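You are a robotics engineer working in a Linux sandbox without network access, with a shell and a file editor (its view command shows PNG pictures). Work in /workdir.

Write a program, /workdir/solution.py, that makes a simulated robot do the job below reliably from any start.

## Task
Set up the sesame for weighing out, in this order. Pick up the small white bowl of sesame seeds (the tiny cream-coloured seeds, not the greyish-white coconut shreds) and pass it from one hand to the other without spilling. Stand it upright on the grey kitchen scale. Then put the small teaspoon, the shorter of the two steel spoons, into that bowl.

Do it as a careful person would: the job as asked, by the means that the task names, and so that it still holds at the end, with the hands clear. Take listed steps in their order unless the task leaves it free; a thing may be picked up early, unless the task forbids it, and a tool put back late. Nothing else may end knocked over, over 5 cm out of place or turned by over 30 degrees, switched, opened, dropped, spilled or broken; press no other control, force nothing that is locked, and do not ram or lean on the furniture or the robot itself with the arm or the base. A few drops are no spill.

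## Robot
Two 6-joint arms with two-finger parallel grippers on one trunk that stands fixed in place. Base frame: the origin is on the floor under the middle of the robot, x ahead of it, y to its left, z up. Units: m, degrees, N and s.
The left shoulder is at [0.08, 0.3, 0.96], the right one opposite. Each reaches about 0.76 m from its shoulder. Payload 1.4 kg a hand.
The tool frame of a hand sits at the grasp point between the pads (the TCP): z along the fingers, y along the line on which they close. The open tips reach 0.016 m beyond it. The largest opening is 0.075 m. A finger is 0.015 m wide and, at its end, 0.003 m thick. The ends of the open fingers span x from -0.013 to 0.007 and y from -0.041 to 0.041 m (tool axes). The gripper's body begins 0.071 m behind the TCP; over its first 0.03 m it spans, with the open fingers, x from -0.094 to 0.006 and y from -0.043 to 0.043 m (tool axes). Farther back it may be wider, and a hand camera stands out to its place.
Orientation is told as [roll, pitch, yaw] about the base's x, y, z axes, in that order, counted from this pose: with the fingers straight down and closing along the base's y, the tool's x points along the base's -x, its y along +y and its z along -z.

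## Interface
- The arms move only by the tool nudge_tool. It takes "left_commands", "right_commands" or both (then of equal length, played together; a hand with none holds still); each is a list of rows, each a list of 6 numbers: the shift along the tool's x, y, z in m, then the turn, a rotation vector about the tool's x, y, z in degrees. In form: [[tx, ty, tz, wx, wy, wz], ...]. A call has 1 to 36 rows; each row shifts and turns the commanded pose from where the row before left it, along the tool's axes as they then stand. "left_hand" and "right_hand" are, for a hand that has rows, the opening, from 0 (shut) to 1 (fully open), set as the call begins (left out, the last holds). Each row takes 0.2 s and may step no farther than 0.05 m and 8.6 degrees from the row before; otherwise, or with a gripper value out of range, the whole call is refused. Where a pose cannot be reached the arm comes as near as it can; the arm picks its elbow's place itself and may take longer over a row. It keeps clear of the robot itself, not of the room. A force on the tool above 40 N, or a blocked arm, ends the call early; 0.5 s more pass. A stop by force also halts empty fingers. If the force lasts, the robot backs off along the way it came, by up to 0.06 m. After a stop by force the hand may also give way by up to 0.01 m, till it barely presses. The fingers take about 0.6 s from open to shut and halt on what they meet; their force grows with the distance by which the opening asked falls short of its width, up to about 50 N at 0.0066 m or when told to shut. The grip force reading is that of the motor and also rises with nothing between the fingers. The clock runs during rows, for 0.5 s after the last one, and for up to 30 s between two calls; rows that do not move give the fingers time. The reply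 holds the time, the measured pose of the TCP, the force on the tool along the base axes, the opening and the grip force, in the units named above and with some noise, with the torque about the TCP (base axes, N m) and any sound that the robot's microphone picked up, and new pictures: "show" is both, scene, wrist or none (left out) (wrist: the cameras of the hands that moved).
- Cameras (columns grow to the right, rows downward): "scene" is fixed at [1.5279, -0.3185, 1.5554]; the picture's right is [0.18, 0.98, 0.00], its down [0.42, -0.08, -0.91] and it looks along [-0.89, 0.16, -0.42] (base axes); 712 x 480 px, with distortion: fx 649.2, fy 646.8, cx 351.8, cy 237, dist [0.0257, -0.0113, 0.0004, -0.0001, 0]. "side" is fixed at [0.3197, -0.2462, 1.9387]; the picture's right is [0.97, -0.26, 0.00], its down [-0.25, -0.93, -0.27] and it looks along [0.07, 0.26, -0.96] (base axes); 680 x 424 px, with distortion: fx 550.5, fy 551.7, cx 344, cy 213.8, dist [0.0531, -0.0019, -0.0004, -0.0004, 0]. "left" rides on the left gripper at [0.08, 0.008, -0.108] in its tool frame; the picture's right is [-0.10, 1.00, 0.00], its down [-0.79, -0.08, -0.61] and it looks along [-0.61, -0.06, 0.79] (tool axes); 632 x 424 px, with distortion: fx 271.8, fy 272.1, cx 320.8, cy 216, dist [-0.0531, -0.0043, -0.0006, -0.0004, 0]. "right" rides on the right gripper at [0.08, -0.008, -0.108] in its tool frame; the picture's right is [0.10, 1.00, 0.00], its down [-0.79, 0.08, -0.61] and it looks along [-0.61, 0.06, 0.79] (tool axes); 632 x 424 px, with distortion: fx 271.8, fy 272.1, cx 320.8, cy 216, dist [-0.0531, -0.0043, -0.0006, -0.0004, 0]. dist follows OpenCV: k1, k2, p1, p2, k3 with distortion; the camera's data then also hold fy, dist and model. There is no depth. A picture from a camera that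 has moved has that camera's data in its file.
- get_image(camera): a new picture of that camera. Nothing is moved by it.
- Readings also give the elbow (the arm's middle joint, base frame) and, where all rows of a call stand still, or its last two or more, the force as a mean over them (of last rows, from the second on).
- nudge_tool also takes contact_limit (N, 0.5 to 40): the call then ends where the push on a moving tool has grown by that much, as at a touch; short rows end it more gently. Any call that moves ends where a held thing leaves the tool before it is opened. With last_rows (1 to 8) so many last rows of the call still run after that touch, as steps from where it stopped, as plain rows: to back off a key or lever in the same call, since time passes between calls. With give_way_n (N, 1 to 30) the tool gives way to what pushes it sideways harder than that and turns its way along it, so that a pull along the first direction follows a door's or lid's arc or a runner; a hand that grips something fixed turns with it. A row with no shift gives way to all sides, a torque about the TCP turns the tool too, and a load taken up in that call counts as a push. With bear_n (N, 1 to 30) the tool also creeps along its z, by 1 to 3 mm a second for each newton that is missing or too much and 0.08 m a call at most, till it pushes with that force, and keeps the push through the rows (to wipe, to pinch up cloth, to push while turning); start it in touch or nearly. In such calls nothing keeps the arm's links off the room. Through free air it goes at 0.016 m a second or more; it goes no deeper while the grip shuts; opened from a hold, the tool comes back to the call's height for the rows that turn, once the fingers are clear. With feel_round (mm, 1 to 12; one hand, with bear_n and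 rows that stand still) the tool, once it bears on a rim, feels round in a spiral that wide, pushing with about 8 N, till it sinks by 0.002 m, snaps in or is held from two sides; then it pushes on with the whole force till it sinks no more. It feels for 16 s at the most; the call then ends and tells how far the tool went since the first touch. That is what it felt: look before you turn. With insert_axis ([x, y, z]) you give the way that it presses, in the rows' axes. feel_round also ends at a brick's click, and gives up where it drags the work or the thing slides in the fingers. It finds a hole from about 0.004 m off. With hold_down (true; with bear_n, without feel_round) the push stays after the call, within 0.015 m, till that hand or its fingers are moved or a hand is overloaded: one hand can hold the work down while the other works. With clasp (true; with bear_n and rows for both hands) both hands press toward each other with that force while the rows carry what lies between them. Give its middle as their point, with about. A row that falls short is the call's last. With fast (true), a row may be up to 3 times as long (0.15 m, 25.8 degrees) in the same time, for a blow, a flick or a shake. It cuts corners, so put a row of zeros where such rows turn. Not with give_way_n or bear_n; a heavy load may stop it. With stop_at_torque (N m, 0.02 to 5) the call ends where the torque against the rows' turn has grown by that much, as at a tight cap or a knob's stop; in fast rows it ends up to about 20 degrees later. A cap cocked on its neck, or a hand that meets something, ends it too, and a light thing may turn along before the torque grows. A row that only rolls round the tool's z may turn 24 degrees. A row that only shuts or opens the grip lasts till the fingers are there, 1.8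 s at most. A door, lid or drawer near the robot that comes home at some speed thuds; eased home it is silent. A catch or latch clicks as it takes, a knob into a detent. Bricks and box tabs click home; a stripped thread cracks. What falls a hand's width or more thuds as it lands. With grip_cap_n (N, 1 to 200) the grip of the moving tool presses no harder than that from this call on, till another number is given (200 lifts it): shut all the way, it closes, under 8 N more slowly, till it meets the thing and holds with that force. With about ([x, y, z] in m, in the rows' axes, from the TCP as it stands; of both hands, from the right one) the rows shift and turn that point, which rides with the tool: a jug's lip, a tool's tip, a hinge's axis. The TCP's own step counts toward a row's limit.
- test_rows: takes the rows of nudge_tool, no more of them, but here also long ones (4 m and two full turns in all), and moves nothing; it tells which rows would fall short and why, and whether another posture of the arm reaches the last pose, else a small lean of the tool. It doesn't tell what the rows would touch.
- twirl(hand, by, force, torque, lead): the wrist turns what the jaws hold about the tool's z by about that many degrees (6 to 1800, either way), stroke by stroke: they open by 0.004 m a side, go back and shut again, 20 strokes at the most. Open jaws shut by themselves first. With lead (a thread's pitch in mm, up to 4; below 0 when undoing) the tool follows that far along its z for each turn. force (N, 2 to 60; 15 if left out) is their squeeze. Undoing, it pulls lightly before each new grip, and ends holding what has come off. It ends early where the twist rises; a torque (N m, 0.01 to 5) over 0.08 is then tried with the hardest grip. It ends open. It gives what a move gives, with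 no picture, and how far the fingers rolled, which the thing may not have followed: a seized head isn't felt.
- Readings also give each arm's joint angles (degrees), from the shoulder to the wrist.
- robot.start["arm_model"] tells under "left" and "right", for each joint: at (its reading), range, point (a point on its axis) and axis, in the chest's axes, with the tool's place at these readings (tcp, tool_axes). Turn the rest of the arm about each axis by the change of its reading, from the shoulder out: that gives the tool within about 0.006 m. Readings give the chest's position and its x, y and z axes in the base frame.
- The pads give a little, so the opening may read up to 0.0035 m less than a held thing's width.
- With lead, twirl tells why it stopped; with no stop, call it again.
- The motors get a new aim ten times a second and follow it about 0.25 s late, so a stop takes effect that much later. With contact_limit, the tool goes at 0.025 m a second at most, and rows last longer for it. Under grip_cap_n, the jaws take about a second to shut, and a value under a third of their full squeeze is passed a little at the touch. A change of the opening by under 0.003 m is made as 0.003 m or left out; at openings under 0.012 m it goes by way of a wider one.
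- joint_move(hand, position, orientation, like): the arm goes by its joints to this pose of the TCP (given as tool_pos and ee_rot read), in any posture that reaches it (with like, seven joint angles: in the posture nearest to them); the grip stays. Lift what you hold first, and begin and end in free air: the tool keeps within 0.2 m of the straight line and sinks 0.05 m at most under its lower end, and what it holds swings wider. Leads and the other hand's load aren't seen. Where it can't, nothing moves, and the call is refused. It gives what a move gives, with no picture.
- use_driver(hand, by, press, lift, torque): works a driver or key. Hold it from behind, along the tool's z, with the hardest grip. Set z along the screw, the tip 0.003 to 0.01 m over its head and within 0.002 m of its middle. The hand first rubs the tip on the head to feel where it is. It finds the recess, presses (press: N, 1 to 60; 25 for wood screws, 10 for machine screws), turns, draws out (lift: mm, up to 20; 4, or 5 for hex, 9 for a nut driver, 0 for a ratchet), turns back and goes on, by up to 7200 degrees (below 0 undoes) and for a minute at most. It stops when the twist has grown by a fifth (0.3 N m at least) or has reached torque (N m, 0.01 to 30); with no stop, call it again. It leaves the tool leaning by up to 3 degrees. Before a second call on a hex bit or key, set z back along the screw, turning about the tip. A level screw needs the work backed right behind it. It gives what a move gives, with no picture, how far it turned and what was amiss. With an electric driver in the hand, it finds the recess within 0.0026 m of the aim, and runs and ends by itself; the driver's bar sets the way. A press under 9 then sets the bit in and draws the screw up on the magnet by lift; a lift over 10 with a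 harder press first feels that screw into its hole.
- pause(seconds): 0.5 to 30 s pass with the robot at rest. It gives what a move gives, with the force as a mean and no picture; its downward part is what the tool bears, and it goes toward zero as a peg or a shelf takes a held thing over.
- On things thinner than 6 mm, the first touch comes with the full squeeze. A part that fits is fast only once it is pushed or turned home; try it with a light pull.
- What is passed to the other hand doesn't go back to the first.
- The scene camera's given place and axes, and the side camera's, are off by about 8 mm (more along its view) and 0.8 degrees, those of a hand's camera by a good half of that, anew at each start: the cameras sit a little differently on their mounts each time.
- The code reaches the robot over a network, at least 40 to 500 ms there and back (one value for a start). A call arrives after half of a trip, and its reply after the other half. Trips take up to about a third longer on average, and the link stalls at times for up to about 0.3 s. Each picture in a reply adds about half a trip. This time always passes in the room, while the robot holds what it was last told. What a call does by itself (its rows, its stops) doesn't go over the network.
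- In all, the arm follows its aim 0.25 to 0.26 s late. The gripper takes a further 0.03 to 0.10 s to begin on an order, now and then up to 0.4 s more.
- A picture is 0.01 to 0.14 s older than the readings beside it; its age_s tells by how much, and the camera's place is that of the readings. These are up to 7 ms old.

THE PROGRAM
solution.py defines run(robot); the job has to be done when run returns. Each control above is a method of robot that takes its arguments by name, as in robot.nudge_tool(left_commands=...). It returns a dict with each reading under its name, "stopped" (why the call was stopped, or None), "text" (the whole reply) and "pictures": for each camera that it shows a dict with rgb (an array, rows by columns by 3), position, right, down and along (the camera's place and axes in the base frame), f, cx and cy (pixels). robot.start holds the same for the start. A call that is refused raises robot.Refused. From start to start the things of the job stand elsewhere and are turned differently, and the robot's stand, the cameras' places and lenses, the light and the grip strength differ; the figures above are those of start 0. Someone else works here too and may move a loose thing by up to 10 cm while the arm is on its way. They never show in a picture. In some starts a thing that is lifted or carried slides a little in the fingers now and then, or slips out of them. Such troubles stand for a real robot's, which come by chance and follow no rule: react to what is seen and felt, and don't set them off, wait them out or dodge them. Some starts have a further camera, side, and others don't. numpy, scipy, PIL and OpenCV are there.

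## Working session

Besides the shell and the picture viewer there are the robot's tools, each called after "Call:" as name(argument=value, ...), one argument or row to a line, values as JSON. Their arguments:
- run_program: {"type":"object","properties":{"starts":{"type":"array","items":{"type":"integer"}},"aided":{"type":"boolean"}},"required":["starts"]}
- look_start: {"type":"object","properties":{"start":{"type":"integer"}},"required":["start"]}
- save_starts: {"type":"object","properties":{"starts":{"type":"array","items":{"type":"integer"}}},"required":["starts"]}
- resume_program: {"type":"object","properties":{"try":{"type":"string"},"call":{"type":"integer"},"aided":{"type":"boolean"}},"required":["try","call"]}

Start 0 reads:
time_s: 0.0
left_tool_pos: [0.3059, 0.3004, 1.0336]
left_ee_rot: [0.1, -0.3, -0.4]
left_contact_force: [-0.1, -0.8, -0.1]
left_moment: [-0.03, -0.01, 0.01]
left_opening: 0.075
left_gripper_force: 0.0
left_joint angles: [0.0, 4.7, 0.0, 87.4, 87.6, 90.1, -0.3]
left_elbow: [0.1019, 0.3, 1.223]
right_tool_pos: [0.238, -0.461, 1.0341]
right_ee_rot: [0.1, -0.4, -0.3]
right_contact_force: [-0.4, 0.1, -1.0]
right_moment: [0.01, 0.0, -0.02]
right_opening: 0.075
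right_gripper_force: 0.0
right_joint angles: [-36.2, 1.4, 0.0, 90.8, 87.6, 89.7, -35.9]
right_elbow: [0.0809, -0.316, 1.2242]
chest position: [-0.0, 0.0001, 0.9602]
chest axes: [[1.0, 0.0, 0.0], [0.0, 1.0, 0.0], [0.0, 0.0, 1.0]]
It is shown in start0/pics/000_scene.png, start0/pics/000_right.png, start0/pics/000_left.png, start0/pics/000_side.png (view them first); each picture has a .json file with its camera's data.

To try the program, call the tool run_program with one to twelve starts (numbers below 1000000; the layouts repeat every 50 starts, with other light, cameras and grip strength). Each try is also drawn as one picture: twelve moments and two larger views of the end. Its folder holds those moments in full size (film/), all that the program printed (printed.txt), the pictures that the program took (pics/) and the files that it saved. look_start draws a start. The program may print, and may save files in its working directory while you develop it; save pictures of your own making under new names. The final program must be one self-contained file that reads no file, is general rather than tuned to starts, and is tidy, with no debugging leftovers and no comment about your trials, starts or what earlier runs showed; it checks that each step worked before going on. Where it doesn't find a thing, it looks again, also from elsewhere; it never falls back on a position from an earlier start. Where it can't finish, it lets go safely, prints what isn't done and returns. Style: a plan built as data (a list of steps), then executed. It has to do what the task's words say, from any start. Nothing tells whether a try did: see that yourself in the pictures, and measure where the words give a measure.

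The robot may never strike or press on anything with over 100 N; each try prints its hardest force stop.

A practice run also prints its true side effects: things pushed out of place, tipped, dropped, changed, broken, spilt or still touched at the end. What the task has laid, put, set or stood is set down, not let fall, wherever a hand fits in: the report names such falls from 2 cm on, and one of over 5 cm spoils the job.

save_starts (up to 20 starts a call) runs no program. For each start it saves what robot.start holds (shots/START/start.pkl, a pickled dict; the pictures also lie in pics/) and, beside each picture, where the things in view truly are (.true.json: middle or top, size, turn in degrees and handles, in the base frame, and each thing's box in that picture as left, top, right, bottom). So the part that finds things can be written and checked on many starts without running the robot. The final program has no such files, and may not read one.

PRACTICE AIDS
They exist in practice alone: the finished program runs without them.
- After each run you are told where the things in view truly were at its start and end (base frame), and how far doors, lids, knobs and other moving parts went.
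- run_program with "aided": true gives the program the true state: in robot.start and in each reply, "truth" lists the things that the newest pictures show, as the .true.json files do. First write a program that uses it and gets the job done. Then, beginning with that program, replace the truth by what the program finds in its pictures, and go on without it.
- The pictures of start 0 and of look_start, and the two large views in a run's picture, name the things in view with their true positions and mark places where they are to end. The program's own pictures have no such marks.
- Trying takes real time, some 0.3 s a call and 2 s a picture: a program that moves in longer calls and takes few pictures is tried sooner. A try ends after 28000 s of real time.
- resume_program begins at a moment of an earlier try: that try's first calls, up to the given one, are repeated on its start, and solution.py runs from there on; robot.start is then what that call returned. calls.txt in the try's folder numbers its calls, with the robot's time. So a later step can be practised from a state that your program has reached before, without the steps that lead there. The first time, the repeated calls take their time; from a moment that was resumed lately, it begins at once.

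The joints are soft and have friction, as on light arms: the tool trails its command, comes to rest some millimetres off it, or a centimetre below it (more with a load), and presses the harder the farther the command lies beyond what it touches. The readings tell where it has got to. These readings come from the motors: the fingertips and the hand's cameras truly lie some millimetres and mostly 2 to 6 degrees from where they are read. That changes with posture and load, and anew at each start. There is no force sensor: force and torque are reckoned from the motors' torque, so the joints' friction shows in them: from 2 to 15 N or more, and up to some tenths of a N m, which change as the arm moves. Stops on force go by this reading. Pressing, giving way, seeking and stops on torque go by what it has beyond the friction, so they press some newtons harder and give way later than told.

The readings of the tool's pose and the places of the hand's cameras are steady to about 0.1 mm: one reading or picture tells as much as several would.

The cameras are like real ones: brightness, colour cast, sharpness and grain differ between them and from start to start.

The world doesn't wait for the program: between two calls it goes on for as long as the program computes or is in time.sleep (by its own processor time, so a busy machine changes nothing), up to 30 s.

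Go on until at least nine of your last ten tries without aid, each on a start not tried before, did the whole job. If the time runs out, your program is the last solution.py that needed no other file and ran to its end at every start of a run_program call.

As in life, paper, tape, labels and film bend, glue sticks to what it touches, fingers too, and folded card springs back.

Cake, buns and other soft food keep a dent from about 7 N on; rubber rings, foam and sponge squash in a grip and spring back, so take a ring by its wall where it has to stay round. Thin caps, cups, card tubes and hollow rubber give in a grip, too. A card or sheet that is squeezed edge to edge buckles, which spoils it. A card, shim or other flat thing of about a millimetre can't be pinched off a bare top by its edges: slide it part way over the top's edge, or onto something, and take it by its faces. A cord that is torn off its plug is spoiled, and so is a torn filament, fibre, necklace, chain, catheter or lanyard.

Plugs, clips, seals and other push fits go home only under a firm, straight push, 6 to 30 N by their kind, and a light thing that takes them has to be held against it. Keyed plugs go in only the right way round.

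```bash
cd /workdir; ls -laR . | head -50; cat start0/pics/*.json; python3 -c "import numpy, scipy, cv2, PIL; print(numpy.__version__, scipy.__version__, cv2.__version__, PIL.__version__)"; nproc; free -g
```

```text
.:
total 16
drwxr-xr-x  4 agent agent 4096 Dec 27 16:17 .
drwxr-xr-x 22 root  root  4096 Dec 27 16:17 ..
drwxr-xr-x  2 agent agent 4096 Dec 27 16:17 pics
drwxr-xr-x  3 agent agent 4096 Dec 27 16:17 start0

./pics:
total 8
drwxr-xr-x 2 agent agent 4096 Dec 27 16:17 .
drwxr-xr-x 4 agent agent 4096 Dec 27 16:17 ..

./start0:
total 12
drwxr-xr-x 3 agent agent 4096 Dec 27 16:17 .
drwxr-xr-x 4 agent agent 4096 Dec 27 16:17 ..
drwxr-xr-x 2 agent agent 4096 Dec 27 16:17 pics

./start0/pics:
total 1568
drwxr-xr-x 2 agent agent   4096 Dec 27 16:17 .
drwxr-xr-x 3 agent agent   4096 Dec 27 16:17 ..
-rw-r--r-- 1 agent agent    279 Jan  1  1970 000_left.json
-rw-r--r-- 1 agent agent 349568 Jan  1  1970 000_left.png
-rw-r--r-- 1 agent agent    279 Jan  1  1970 000_right.json
-rw-r--r-- 1 agent agent 322836 Jan  1  1970 000_right.png
-rw-r--r-- 1 agent agent    273 Jan  1  1970 000_scene.json
-rw-r--r-- 1 agent agent 497108 Jan  1  1970 000_scene.png
-rw-r--r-- 1 agent agent    278 Jan  1  1970 000_side.json
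-rw-r--r-- 1 agent agent 402259 Jan  1  1970 000_side.png
{"position": [0.2256, 0.3086, 1.1418], "right": [0.1038, 0.9946, 0.003], "down": [0.7829, -0.0836, 0.6165], "along": [0.6135, -0.0616, -0.7873], "f": 271.8, "cx": 320.8, "cy": 216.0, "fy": 272.1, "dist": [-0.0531, -0.0043, -0.0006, -0.0004, 0], "model": "radial", "age_s": 0.034}{"position": [0.1578, -0.4681, 1.1413], "right": [-0.0916, 0.9958, 0.0019], "down": [0.7829, 0.0708, 0.618], "along": [0.6153, 0.0581, -0.7862], "f": 271.8, "cx": 320.8, "cy": 216.0, "fy": 272.1, "dist": [-0.0531, -0.0043, -0.0006, -0.0004, 0], "model": "radial", "age_s": 0.051}{"position": [1.5279, -0.3185, 1.5554], "right": [0.18, 0.9837, 0.0], "down": [0.4153, -0.076, -0.9065], "along": [-0.8917, 0.1632, -0.4222], "f": 649.2, "cx": 351.8, "cy": 237.0, "fy": 646.8, "dist": [0.0257, -0.0113, 0.0004, -0.0001, 0], "model": "radial", "age_s": 0.05}{"position": [0.3197, -0.2462, 1.9387], "right": [0.9664, -0.2569, 0.0], "down": [-0.2477, -0.9317, -0.2658], "along": [0.0683, 0.2569, -0.964], "f": 550.5, "cx": 344.0, "cy": 213.8, "fy": 551.7, "dist": [0.0531, -0.0019, -0.0004, -0.0004, 0], "model": "radial", "age_s": 0.024}2.3.5 1.16.1 4.12.0 12.3.0
2
               total        used        free      shared  buff/cache   available
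Mem:               3           0           3           0           0           3
Swap:              0           0           0
```

View /workdir/start0/pics/000_scene.png

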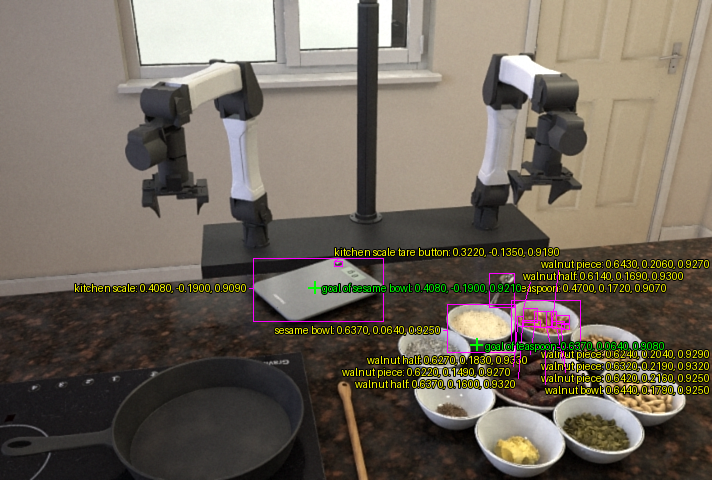

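View /workdir/start0/pics/000_side.png

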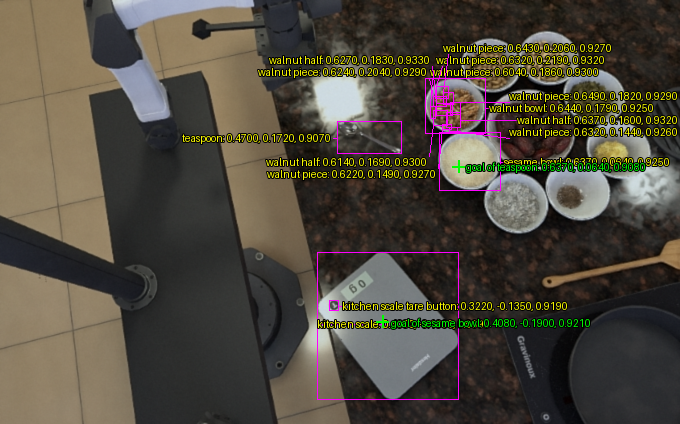

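View /workdir/start0/pics/000_left.png

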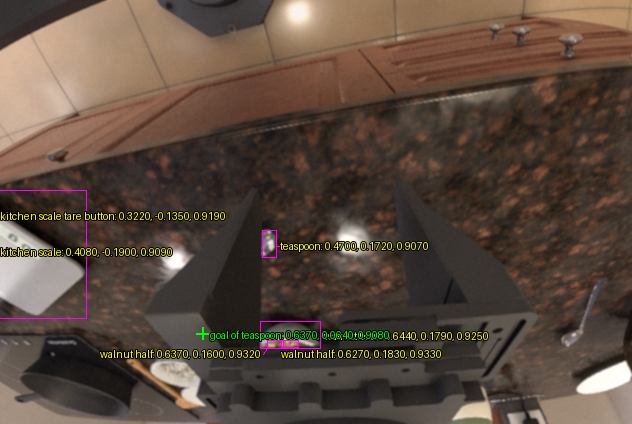

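View /workdir/start0/pics/000_right.png

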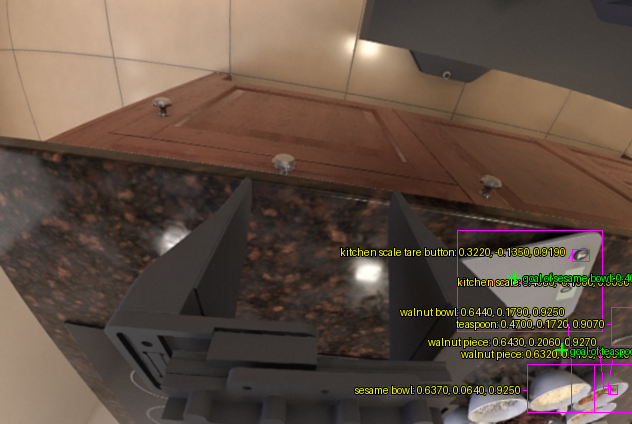

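Call:
save_starts(
  starts=[0,1,2,3,4,5,6,7,8,9,10,11,12,13,14,15,16,17,18,19],
)

```text
shots/0: start.pkl, pics/000_scene.true.json, pics/000_right.true.json, pics/000_left.true.json, pics/000_side.true.json
shots/1: start.pkl, pics/000_scene.true.json, pics/000_right.true.json, pics/000_left.true.json, pics/000_side.true.json
shots/2: start.pkl, pics/000_scene.true.json, pics/000_right.true.json, pics/000_left.true.json, pics/000_side.true.json
shots/3: start.pkl, pics/000_scene.true.json, pics/000_right.true.json, pics/000_left.true.json, pics/000_side.true.json
shots/4: start.pkl, pics/000_scene.true.json, pics/000_right.true.json, pics/000_left.true.json, pics/000_side.true.json
shots/5: start.pkl, pics/000_scene.true.json, pics/000_right.true.json, pics/000_left.true.json, pics/000_side.true.json
shots/6: start.pkl, pics/000_scene.true.json, pics/000_right.true.json, pics/000_left.true.json, pics/000_side.true.json
shots/7: start.pkl, pics/000_scene.true.json, pics/000_right.true.json, pics/000_left.true.json, pics/000_side.true.json
shots/8: start.pkl, pics/000_scene.true.json, pics/000_right.true.json, pics/000_left.true.json, pics/000_side.true.json
shots/9: start.pkl, pics/000_scene.true.json, pics/000_right.true.json, pics/000_left.true.json, pics/000_side.true.json
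shots/10: start.pkl, pics/000_scene.true.json, pics/000_right.true.json, pics/000_left.true.json, pics/000_side.true.json
shots/11: start.pkl, pics/000_scene.true.json, pics/000_right.true.json, pics/000_left.true.json, pics/000_side.true.json
shots/12: start.pkl, pics/000_scene.true.json, pics/000_right.true.json, pics/000_left.true.json, pics/000_side.true.json
shots/13: start.pkl, pics/000_scene.true.json, pics/000_right.true.json, pics/000_left.true.json, pics/000_side.true.json
shots/14: start.pkl, pics/000_scene.true.json, pics/000_right.true.json, pics/000_left.true.json, pics/000_side.true.json
shots/15: start.pkl, pics/000_scene.true.json, pics/000_right.true.json, pics/000_left.true.json, pics/000_side.true.json
shots/16: start.pkl, pics/000_scene.true.json, pics/000_right.true.json, pics/000_left.true.json, pics/000_side.true.json
shots/17: start.pkl, pics/000_scene.true.json, pics/000_right.true.json, pics/000_left.true.json, pics/000_side.true.json
shots/18: start.pkl, pics/000_scene.true.json, pics/000_right.true.json, pics/000_left.true.json, pics/000_side.true.json
shots/19: start.pkl, pics/000_scene.true.json, pics/000_right.true.json, pics/000_left.true.json, pics/000_side.true.json
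```

```bash
cd /workdir; ls shots/0 shots/0/pics; cat shots/0/pics/000_scene.true.json; echo; python3 -c "
import pickle
s=pickle.load(open('shots/0/start.pkl','rb'))
for k,v in s.items():
    if k=='pictures':
        for c,p in v.items(): print(c,{kk:(vv if kk!='rgb' else vv.shape) for kk,vv in p.items()})
    else: print(k,repr(v))
"
```

```text
shots/0:
pics
start.pkl

shots/0/pics:
000_left.json
000_left.png
000_left.true.json
000_right.json
000_right.png
000_right.true.json
000_scene.json
000_scene.png
000_scene.true.json
000_side.json
000_side.png
000_side.true.json
{"time_s": 0.0, "things": [{"name": "sesame bowl", "centre": [0.637, 0.064, 0.925], "size": [0.115, 0.114, 0.049], "yaw": -90.0, "tilt": 0, "foot_top_z": [0.9, 0.949], "box": [447, 304, 515, 352]}, {"name": "kitchen scale", "centre": [0.408, -0.19, 0.909], "size": [0.17, 0.22, 0.018], "yaw": -155.0, "tilt": 0, "foot_top_z": [0.9, 0.918], "box": [253, 258, 383, 321]}, {"name": "teaspoon", "centre": [0.47, 0.172, 0.907], "size": [0.14, 0.029, 0.014], "yaw": 142.0, "tilt": 0, "foot_top_z": [0.9, 0.914], "handles": [[0.485, 0.16, 0.907]], "box": [489, 273, 514, 307]}, {"name": "walnut piece", "centre": [0.604, 0.186, 0.93], "size": [0.022, 0.013, 0.008], "yaw": -79.0, "tilt": 37, "foot_top_z": [0.92, 0.939]}, {"name": "walnut piece", "centre": [0.624, 0.204, 0.929], "size": [0.023, 0.027, 0.01], "yaw": -87.0, "tilt": 29, "foot_top_z": [0.917, 0.942], "box": [546, 311, 556, 326]}, {"name": "walnut half", "centre": [0.614, 0.169, 0.93], "size": [0.028, 0.038, 0.011], "yaw": -99.0, "tilt": 31, "foot_top_z": [0.915, 0.945], "box": [523, 308, 537, 322]}, {"name": "walnut piece", "centre": [0.632, 0.219, 0.932], "size": [0.022, 0.026, 0.008], "yaw": -64.0, "tilt": 65, "foot_top_z": [0.919, 0.945], "box": [556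, 315, 569, 323]}, {"name": "kitchen scale tare button", "centre": [0.322, -0.135, 0.919], "handles": [[0.322, -0.135, 0.921]], "moves": "slides", "axis": [0.0, 0.0, -1.0], "now": -0.0, "shut_open": [0.0, 0.002], "box": [334, 261, 342, 266]}, {"name": "walnut half", "centre": [0.627, 0.183, 0.933], "size": [0.026, 0.037, 0.011], "yaw": -91.0, "tilt": 17, "foot_top_z": [0.921, 0.944], "box": [534, 311, 551, 327]}, {"name": "walnut piece", "centre": [0.642, 0.216, 0.925], "size": [0.018, 0.024, 0.008], "yaw": -88.0, "tilt": 35, "foot_top_z": [0.914, 0.937], "box": [561, 324, 569, 329]}, {"name": "walnut piece", "centre": [0.643, 0.206, 0.927], "size": [0.026, 0.02, 0.01], "yaw": -65.0, "tilt": 50, "foot_top_z": [0.912, 0.943], "box": [552, 321, 564, 328]}, {"name": "walnut piece", "centre": [0.622, 0.149, 0.927], "size": [0.018, 0.024, 0.009], "yaw": -66.0, "tilt": 60, "foot_top_z": [0.914, 0.94], "box": [517, 316, 523, 326]}, {"name": "walnut half", "centre": [0.637, 0.16, 0.932], "size": [0.03, 0.028, 0.012], "yaw": -99.0, "tilt": 30, "foot_top_z": [0.919, 0.946], "box": [522, 320, 540, 326]}, {"name": "walnut bowl", "centre": [0.644, 0.179, 0.925], "size": [0.115, 0.114, 0.049], "yaw": -90.0, "tilt": 0, "foot_top_z": [0.9, 0.949], "box": [511, 300, 580, 347]}, {"name": "walnut piece", "centre": [0.649, 0.182, 0.929], "size": [0.034, 0.016, 0.007], "yaw": -97.0, "tilt": 35, "foot_top_z": [0.916, 0.942]}, {"name": "walnut piece", "centre": [0.632, 0.144, 0.926], "size": [0.019, 0.015, 0.008], "yaw": -89.0, "tilt": 53, "foot_top_z": [0.915, 0.936]}]}
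stopped None
text 'time_s: 0.0\nleft_tool_pos: [0.3059, 0.3004, 1.0336]\nleft_ee_rot: [0.1, -0.3, -0.4]\nleft_contact_force: [-0.1, -0.8, -0.1]\nleft_moment: [-0.03, -0.01, 0.01]\nleft_opening: 0.075\nleft_gripper_force: 0.0\nleft_joint angles: [0.0, 4.7, 0.0, 87.4, 87.6, 90.1, -0.3]\nleft_elbow: [0.1019, 0.3, 1.223]\nright_tool_pos: [0.238, -0.461, 1.0341]\nright_ee_rot: [0.1, -0.4, -0.3]\nright_contact_force: [-0.4, 0.1, -1.0]\nright_moment: [0.01, 0.0, -0.02]\nright_opening: 0.075\nright_gripper_force: 0.0\nright_joint angles: [-36.2, 1.4, 0.0, 90.8, 87.6, 89.7, -35.9]\nright_elbow: [0.0809, -0.316, 1.2242]\nchest position: [-0.0, 0.0001, 0.9602]\nchest axes: [[1.0, 0.0, 0.0], [0.0, 1.0, 0.0], [0.0, 0.0, 1.0]]'
time_s 0.0
left_tool_pos [0.3059, 0.3004, 1.0336]
left_ee_rot [0.1, -0.3, -0.4]
left_contact_force [-0.1, -0.8, -0.1]
left_moment [-0.03, -0.01, 0.01]
left_opening 0.075
left_gripper_force 0.0
left_joint angles [0.0, 4.7, 0.0, 87.4, 87.6, 90.1, -0.3]
left_elbow [0.1019, 0.3, 1.223]
right_tool_pos [0.238, -0.461, 1.0341]
right_ee_rot [0.1, -0.4, -0.3]
right_contact_force [-0.4, 0.1, -1.0]
right_moment [0.01, 0.0, -0.02]
right_opening 0.075
right_gripper_force 0.0
right_joint angles [-36.2, 1.4, 0.0, 90.8, 87.6, 89.7, -35.9]
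right_elbow [0.0809, -0.316, 1.2242]
chest position [-0.0, 0.0001, 0.9602]
chest axes [[1.0, 0.0, 0.0], [0.0, 1.0, 0.0], [0.0, 0.0, 1.0]]
scene {'position': array([ 1.5279, -0.3185,  1.5554]), 'right': array([0.18  , 0.9837, 0.    ]), 'down': array([ 0.4153, -0.076 , -0.9065]), 'along': array([-0.8917,  0.1632, -0.4222]), 'f': 649.2, 'cx': 351.8, 'cy': 237.0, 'fy': 646.8, 'dist': array([ 0.0257, -0.0113,  0.0004, -0.0001,  0.    ]), 'model': 'radial', 'age_s': 0.05, 'rgb': (480, 712, 3)}
right {'position': array([ 0.1578, -0.4681,  1.1413]), 'right': array([-0.0916,  0.9958,  0.0019]), 'down': array([0.7829, 0.0708, 0.618 ]), 'along': array([ 0.6153,  0.0581, -0.7862]), 'f': 271.8, 'cx': 320.8, 'cy': 216.0, 'fy': 272.1, 'dist': array([-0.0531, -0.0043, -0.0006, -0.0004,  0.    ]), 'model': 'radial', 'age_s': 0.051, 'rgb': (424, 632, 3)}
left {'position': array([0.2256, 0.3086, 1.1418]), 'right': array([0.1038, 0.9946, 0.003 ]), 'down': array([ 0.7829, -0.0836,  0.6165]), 'along': array([ 0.6135, -0.0616, -0.7873]), 'f': 271.8, 'cx': 320.8, 'cy': 216.0, 'fy': 272.1, 'dist': array([-0.0531, -0.0043, -0.0006, -0.0004,  0.    ]), 'model': 'radial', 'age_s': 0.034, 'rgb': (424, 632, 3)}
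side {'position': array([ 0.3197, -0.2462,  1.9387]), 'right': array([ 0.9664, -0.2569,  0.    ]), 'down': array([-0.2477, -0.9317, -0.2658]), 'along': array([ 0.0683,  0.2569, -0.964 ]), 'f': 550.5, 'cx': 344.0, 'cy': 213.8, 'fy': 551.7, 'dist': array([ 0.0531, -0.0019, -0.0004, -0.0004,  0.    ]), 'model': 'radial', 'age_s': 0.024, 'rgb': (424, 680, 3)}
arm_model {'left': {'at': [0.04, 4.72, 0.0, 87.39, 87.6, 90.13, -0.31], 'range': [[-148.0, 173.0], [-88.0, 118.0], [0.0, 0.0], [2.0, 175.0], [-88.0, 88.0], [2.0, 178.0], [-118.0, 118.0]], 'point': [[0.06, 0.3, -0.0409], [0.08, 0.3, 0.0], [0.08, 0.3, 0.0], [0.1017, 0.2999, 0.2631], [0.3487, 0.2997, 0.3141], [0.3886, 0.2997, 0.2403], [0.3493, 0.2999, 0.2048]], 'axis': [[0.0, 0.0, -1.0], [0.0008, 1.0, 0.0], [0.0, 0.0, 0.0], [0.0008, 1.0, 0.0], [0.0008, 1.0, 0.0], [1.0, -0.0008, 0.0051], [-0.0051, -0.0022, 1.0]], 'slides': [False, False, False, False, False, False, False], 'tcp': [0.306, 0.3004, 0.0735], 'tool_axes': [[-1.0, 0.0063, -0.0051], [0.0062, 1.0, 0.0022], [0.0051, 0.0022, -1.0]]}, 'right': {'at': [-36.19, 1.38, 0.0, 90.78, 87.61, 89.67, -35.86], 'range': [[-148.0, 173.0], [-88.0, 118.0], [0.0, 0.0], [2.0, 175.0], [-88.0, 88.0], [2.0, 178.0], [-118.0, 118.0]], 'point': [[0.06, -0.3, -0.0409], [0.0762, -0.3118, 0.0], [0.0762, -0.3118, 0.0], [0.0813, -0.3155, 0.2639], [0.2807, -0.4615, 0.3147], [0.3128, -0.485, 0.2408], [0.2812, -0.4616, 0.2054]], 'axis': [[0.0, 0.0, 1.0], [0.5905, 0.807, 0.0], [0.0, 0.0, 0.0], [0.5905, 0.807, 0.0], [0.5905, 0.807, 0.0], [-0.807, 0.5905, -0.0041], [0.0067, 0.0022, -1.0]], 'slides': [False, False, False, False, False, False, False], 'tcp': [0.238, -0.461, 0.0741], 'tool_axes': [[-1.0, 0.0058, -0.0067], [0.0058, 1.0, 0.0023], [0.0067, 0.0022, -1.0]]}}
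```

Call:
save_starts(
  starts=[20,21,22,23,24,25,26,27,28,29,30,31,32,33,34,35,36,37,38,39],
)

```text
shots/20: start.pkl, pics/000_scene.true.json, pics/000_right.true.json, pics/000_left.true.json, pics/000_side.true.json
shots/21: start.pkl, pics/000_scene.true.json, pics/000_right.true.json, pics/000_left.true.json, pics/000_side.true.json
shots/22: start.pkl, pics/000_scene.true.json, pics/000_right.true.json, pics/000_left.true.json, pics/000_side.true.json
shots/23: start.pkl, pics/000_scene.true.json, pics/000_right.true.json, pics/000_left.true.json, pics/000_side.true.json
shots/24: start.pkl, pics/000_scene.true.json, pics/000_right.true.json, pics/000_left.true.json, pics/000_side.true.json
shots/25: start.pkl, pics/000_scene.true.json, pics/000_right.true.json, pics/000_left.true.json, pics/000_side.true.json
shots/26: start.pkl, pics/000_scene.true.json, pics/000_right.true.json, pics/000_left.true.json, pics/000_side.true.json
shots/27: start.pkl, pics/000_scene.true.json, pics/000_right.true.json, pics/000_left.true.json, pics/000_side.true.json
shots/28: start.pkl, pics/000_scene.true.json, pics/000_right.true.json, pics/000_left.true.json, pics/000_side.true.json
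shots/29: start.pkl, pics/000_scene.true.json, pics/000_right.true.json, pics/000_left.true.json, pics/000_side.true.json
shots/30: start.pkl, pics/000_scene.true.json, pics/000_right.true.json, pics/000_left.true.json, pics/000_side.true.json
shots/31: start.pkl, pics/000_scene.true.json, pics/000_right.true.json, pics/000_left.true.json, pics/000_side.true.json
shots/32: start.pkl, pics/000_scene.true.json, pics/000_right.true.json, pics/000_left.true.json, pics/000_side.true.json
shots/33: start.pkl, pics/000_scene.true.json, pics/000_right.true.json, pics/000_left.true.json, pics/000_side.true.json
shots/34: start.pkl, pics/000_scene.true.json, pics/000_right.true.json, pics/000_left.true.json, pics/000_side.true.json
shots/35: start.pkl, pics/000_scene.true.json, pics/000_right.true.json, pics/000_left.true.json, pics/000_side.true.json
shots/36: start.pkl, pics/000_scene.true.json, pics/000_right.true.json, pics/000_left.true.json, pics/000_side.true.json
shots/37: start.pkl, pics/000_scene.true.json, pics/000_right.true.json, pics/000_left.true.json, pics/000_side.true.json
shots/38: start.pkl, pics/000_scene.true.json, pics/000_right.true.json, pics/000_left.true.json, pics/000_side.true.json
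shots/39: start.pkl, pics/000_scene.true.json, pics/000_right.true.json, pics/000_left.true.json, pics/000_side.true.json
```

```bash
cd /workdir; mkdir -p dev view; cat > dev/common.py <<'EOF'
import pickle, json, glob, os, numpy as np, cv2
def load(n):
    s=pickle.load(open(f'/workdir/shots/{n}/start.pkl','rb'))
    T={}
    for f in glob.glob(f'/workdir/shots/{n}/pics/*.true.json'):
        for t in json.load(open(f))['things']:
            T.setdefault(t['name'],t)
    return s,T
def save(name,rgb): cv2.imwrite('/workdir/view/'+name,cv2.cvtColor(np.ascontiguousarray(rgb),cv2.COLOR_RGB2BGR))
def tile(ims,cols):
    h=max(i.shape[0] for i in ims); w=max(i.shape[1] for i in ims)
    rows=(len(ims)+cols-1)//cols
    o=np.zeros((rows*h,cols*w,3),np.uint8)
    for k,i in enumerate(ims):
        o[k//cols*h:k//cols*h+i.shape[0],k%cols*w:k%cols*w+i.shape[1]]=i
    return o
EOF
cd dev; python3 -c "
from common import *
for n in range(40):
    s,T=load(n)
    b=T.get('sesame bowl');k=T.get('kitchen scale');t=T.get('teaspoon')
    print(n,list(s['pictures'])[3:],np.round(s['pictures']['scene']['position'],2),'B',b['centre'],b['size'][0],'K',k['centre'],k['yaw'],'T',t and t['centre'],t and t['yaw'], [x for x in T if x not in ('sesame bowl','kitchen scale','teaspoon','walnut piece','walnut half','kitchen scale tare button')])
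for n in range(0,40,4): 
    s,T=load(n); print(s['left_tool_pos'],s['right_tool_pos'],s['chest position'], s['pictures']['scene']['rgb'].shape, s['pictures']['left']['rgb'].shape,s['pictures']['left']['f'])
ims=[]
for n in range(6):
    s,T=load(n); ims.append(s['pictures']['scene']['rgb'])
save('a.png',tile(ims,2))
"
```

```text
0 ['side'] [ 1.53 -0.32  1.56] B [0.637, 0.064, 0.925] 0.115 K [0.408, -0.19, 0.909] -155.0 T [0.47, 0.172, 0.907] 142.0 ['walnut bowl']
1 ['side'] [1.22 0.07 1.31] B [0.637, 0.064, 0.925] 0.115 K [0.389, -0.147, 0.909] -86.0 T [0.353, 0.138, 0.907] -84.0 ['walnut bowl']
2 ['side'] [ 0.21 -0.92  1.24] B [0.687, -0.086, 0.925] 0.115 K [0.445, -0.339, 0.909] 179.0 T [0.572, -0.033, 0.907] -104.0 ['top left island unit drawer', 'middle island cupboard door']
3 ['side'] [ 1.17 -0.45  1.37] B [0.687, -0.036, 0.925] 0.115 K [0.441, -0.205, 0.909] -90.0 T [0.486, 0.118, 0.907] -82.0 ['right island unit drawer', 'hob power key', 'hob minus key', 'top left island unit drawer']
4 ['side'] [ 1.21 -0.32  1.34] B [0.687, 0.114, 0.925] 0.115 K [0.456, -0.065, 0.909] -40.0 T [0.486, 0.236, 0.907] -156.0 ['right island unit drawer', 'hob power key']
5 ['side'] [ 1.12 -0.48  1.29] B [0.687, 0.014, 0.925] 0.115 K [0.463, -0.092, 0.909] 97.0 T [0.446, 0.129, 0.907] -95.0 ['right island unit drawer', 'hob power key', 'walnut bowl']
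6 ['side'] [ 1.19 -0.31  1.38] B [0.687, 0.014, 0.925] 0.115 K [0.455, -0.115, 0.909] -121.0 T [0.546, 0.153, 0.907] -8.0 ['right island unit drawer', 'hob power key', 'walnut bowl', 'hob minus key']
7 ['side'] [ 1.24 -0.33  1.27] B [0.687, 0.014, 0.925] 0.115 K [0.516, -0.109, 0.909] 179.0 T [0.461, 0.132, 0.907] 33.0 ['right island unit drawer', 'hob power key', 'walnut bowl', 'hob minus key']
8 ['side'] [1.27 0.04 1.3 ] B [0.637, 0.064, 0.925] 0.115 K [0.414, -0.187, 0.909] -29.0 T [0.487, 0.182, 0.907] -56.0 ['walnut bowl']
9 ['side'] [ 1.22 -0.33  1.37] B [0.59, -0.051, 0.925] 0.115 K [0.547, -0.241, 0.909] 87.0 T [0.558, 0.1, 0.907] -43.0 ['right island unit drawer', 'hob power key', 'walnut bowl', 'hob minus key']
10 ['side'] [1.55 0.41 1.48] B [0.687, 0.014, 0.925] 0.115 K [0.497, -0.194, 0.909] 28.0 T [0.523, 0.128, 0.907] 120.0 ['right island unit drawer', 'hob power key', 'walnut bowl', 'hob minus key']
11 ['side'] [1.15 0.44 1.3 ] B [0.687, 0.014, 0.925] 0.115 K [0.512, -0.136, 0.909] -9.0 T [0.473, 0.153, 0.907] -130.0 ['right island unit drawer', 'hob power key']
12 ['side'] [1.14 0.22 1.3 ] B [0.637, 0.014, 0.925] 0.115 K [0.396, -0.149, 0.909] 3.0 T [0.37, 0.152, 0.907] -123.0 []
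13 ['side'] [1.12 0.39 1.37] B [0.687, 0.114, 0.925] 0.115 K [0.492, -0.141, 0.909] 50.0 T [0.421, 0.208, 0.907] 135.0 ['right island unit drawer', 'hob power key']
14 ['side'] [ 0.72 -0.87  1.24] B [0.637, 0.064, 0.925] 0.115 K [0.374, -0.167, 0.909] 178.0 T [0.375, 0.189, 0.907] 173.0 ['walnut bowl']
15 ['side'] [ 1.25 -0.19  1.35] B [0.687, 0.014, 0.925] 0.115 K [0.47, -0.144, 0.909] -92.0 T [0.47, 0.083, 0.907] 78.0 ['right island unit drawer', 'hob power key', 'walnut bowl']
16 ['side'] [ 1.22 -0.1   1.4 ] B [0.687, 0.014, 0.925] 0.115 K [0.48, -0.126, 0.909] 91.0 T [0.401, 0.065, 0.907] 51.0 ['right island unit drawer', 'hob power key', 'walnut bowl']
17 ['side'] [1.54 0.39 1.54] B [0.687, 0.014, 0.925] 0.115 K [0.497, -0.218, 0.909] 120.0 T [0.487, 0.009, 0.907] 35.0 ['right island unit drawer', 'hob power key', 'hob minus key', 'walnut bowl']
18 ['side'] [1.55 0.16 1.5 ] B [0.687, 0.014, 0.925] 0.115 K [0.502, -0.202, 0.909] 148.0 T [0.431, 0.117, 0.907] -168.0 ['right island unit drawer', 'hob power key', 'walnut bowl']
19 ['side'] [ 1.2  -0.39  1.26] B [0.687, 0.014, 0.925] 0.115 K [0.477, -0.218, 0.909] -59.0 T [0.432, 0.126, 0.907] -163.0 ['right island unit drawer', 'hob power key', 'walnut bowl', 'hob minus key']
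20 ['side'] [ 1.26 -0.09  1.45] B [0.637, 0.064, 0.925] 0.115 K [0.46, -0.164, 0.909] -115.0 T [0.526, 0.113, 0.907] 65.0 ['walnut bowl']
21 ['side'] [1.2  0.37 1.4 ] B [0.687, -0.036, 0.925] 0.115 K [0.514, -0.042, 0.909] 0.0 T [0.505, 0.143, 0.907] -46.0 ['hob power key', 'top left island unit drawer', 'right island unit drawer']
22 ['side'] [ 1.27 -0.28  1.38] B [0.687, 0.014, 0.925] 0.115 K [0.49, -0.242, 0.909] 70.0 T [0.549, 0.105, 0.907] -79.0 ['right island unit drawer', 'hob power key', 'walnut bowl']
23 ['side'] [ 1.17 -0.07  1.42] B [0.637, 0.164, 0.925] 0.115 K [0.446, -0.067, 0.909] 128.0 T [0.336, 0.166, 0.907] -121.0 ['walnut bowl']
24 ['side'] [ 0.79 -0.75  1.29] B [0.687, 0.014, 0.925] 0.115 K [0.454, -0.13, 0.909] 11.0 T [0.502, 0.119, 0.907] 10.0 ['right island unit drawer', 'hob power key', 'walnut bowl']
25 ['side'] [ 1.08 -0.53  1.22] B [0.687, 0.064, 0.925] 0.115 K [0.43, -0.143, 0.909] 89.0 T [0.458, 0.018, 0.907] 156.0 ['right island unit drawer', 'hob power key', 'walnut bowl']
26 ['side'] [ 1.   -0.56  1.38] B [0.687, 0.064, 0.925] 0.115 K [0.44, -0.104, 0.909] 80.0 T [0.521, 0.123, 0.907] -93.0 ['right island unit drawer', 'hob power key', 'walnut bowl']
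27 ['side'] [ 1.11 -0.52  1.29] B [0.687, 0.014, 0.925] 0.115 K [0.478, -0.179, 0.909] -2.0 T [0.491, 0.124, 0.907] -126.0 ['right island unit drawer', 'hob power key', 'hob minus key']
28 ['side'] [1.21 0.21 1.37] B [0.687, 0.014, 0.925] 0.115 K [0.484, -0.171, 0.909] -4.0 T [0.439, 0.049, 0.907] 115.0 ['right island unit drawer', 'hob power key']
29 ['side'] [ 1.2  -0.32  1.4 ] B [0.687, 0.064, 0.925] 0.115 K [0.474, -0.143, 0.909] -27.0 T [0.495, 0.218, 0.907] -60.0 ['right island unit drawer', 'walnut bowl', 'hob minus key']
30 ['side'] [ 1.24 -0.1   1.31] B [0.637, 0.064, 0.925] 0.115 K [0.463, -0.2, 0.909] -137.0 T [0.379, 0.172, 0.907] 110.0 ['walnut bowl']
31 ['side'] [ 1.53 -0.34  1.49] B [0.687, 0.114, 0.925] 0.115 K [0.457, -0.08, 0.909] 168.0 T [0.464, 0.171, 0.907] -40.0 ['right island unit drawer', 'hob power key', 'hob minus key']
32 ['side'] [ 1.32 -0.14  1.29] B [0.687, 0.014, 0.925] 0.115 K [0.457, -0.211, 0.909] -106.0 T [0.504, 0.098, 0.907] 62.0 ['right island unit drawer', 'hob power key', 'hob minus key', 'hob plus key']
33 ['side'] [ 0.84 -0.84  1.27] B [0.637, -0.036, 0.925] 0.115 K [0.426, -0.174, 0.909] 169.0 T [0.472, 0.082, 0.907] 125.0 ['hob power key', 'walnut bowl']
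34 ['side'] [ 0.71 -0.75  1.33] B [0.687, 0.064, 0.925] 0.115 K [0.429, -0.112, 0.909] -1.0 T [0.557, 0.236, 0.907] 76.0 ['right island unit drawer', 'hob power key', 'hob minus key', 'walnut bowl']
35 ['side'] [ 1.27 -0.33  1.33] B [0.687, 0.014, 0.925] 0.115 K [0.479, -0.238, 0.909] 136.0 T [0.494, 0.132, 0.907] 113.0 ['walnut bowl']
36 ['side'] [1.51 0.17 1.53] B [0.687, 0.064, 0.925] 0.115 K [0.449, -0.079, 0.909] 38.0 T [0.376, 0.147, 0.907] -77.0 ['right island unit drawer', 'hob power key', 'walnut bowl']
37 ['side'] [1.23 0.02 1.42] B [0.637, 0.014, 0.925] 0.115 K [0.411, -0.133, 0.909] -149.0 T [0.414, 0.143, 0.907] 5.0 ['walnut bowl']
38 ['side'] [1.17 0.24 1.38] B [0.616, -0.004, 0.925] 0.115 K [0.446, -0.204, 0.909] 177.0 T [0.459, 0.083, 0.907] 92.0 ['walnut bowl']
39 ['side'] [1.19 0.34 1.36] B [0.687, 0.014, 0.925] 0.115 K [0.455, -0.207, 0.909] -163.0 T [0.556, 0.107, 0.907] -59.0 ['right island unit drawer', 'hob power key']
[0.3059, 0.3004, 1.0336] [0.238, -0.461, 1.0341] [-0.0, 0.0001, 0.9602] (480, 712, 3) (424, 632, 3) 271.8
[0.3055, 0.3004, 0.8845] [0.303, -0.2982, 0.8849] [0.0001, -0.0, 0.9601] (480, 712, 3) (424, 632, 3) 271.8
[0.3057, 0.2994, 1.0329] [0.2365, -0.4626, 1.0341] [-0.0, -0.0, 0.9599] (480, 712, 3) (424, 632, 3) 271.8
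[0.2991, 0.2464, 1.0339] [0.2367, -0.4632, 1.0349] [-0.0001, 0.0001, 0.9601] (480, 712, 3) (424, 632, 3) 271.8
[0.3071, 0.3005, 0.8852] [0.3063, -0.3021, 0.8844] [0.0001, 0.0, 0.9601] (480, 712, 3) (424, 632, 3) 271.8
[0.3058, 0.2996, 1.0333] [0.2381, -0.4613, 1.0336] [0.0001, -0.0001, 0.9601] (480, 712, 3) (424, 632, 3) 271.8
[0.307, 0.2998, 0.8849] [0.3034, -0.3028, 0.8845] [-0.0001, -0.0001, 0.9602] (480, 712, 3) (424, 632, 3) 271.8
[0.3062, 0.3001, 0.8847] [0.3078, -0.3022, 0.8847] [0.0, 0.0001, 0.96] (480, 712, 3) (424, 632, 3) 271.8
[0.3055, 0.3016, 0.8848] [0.2924, -0.3782, 0.8846] [0.0001, -0.0001, 0.9598] (480, 712, 3) (424, 632, 3) 271.8
[0.3057, 0.3003, 0.8846] [0.3026, -0.3024, 0.8844] [-0.0, -0.0001, 0.9601] (480, 712, 3) (424, 632, 3) 271.8
```

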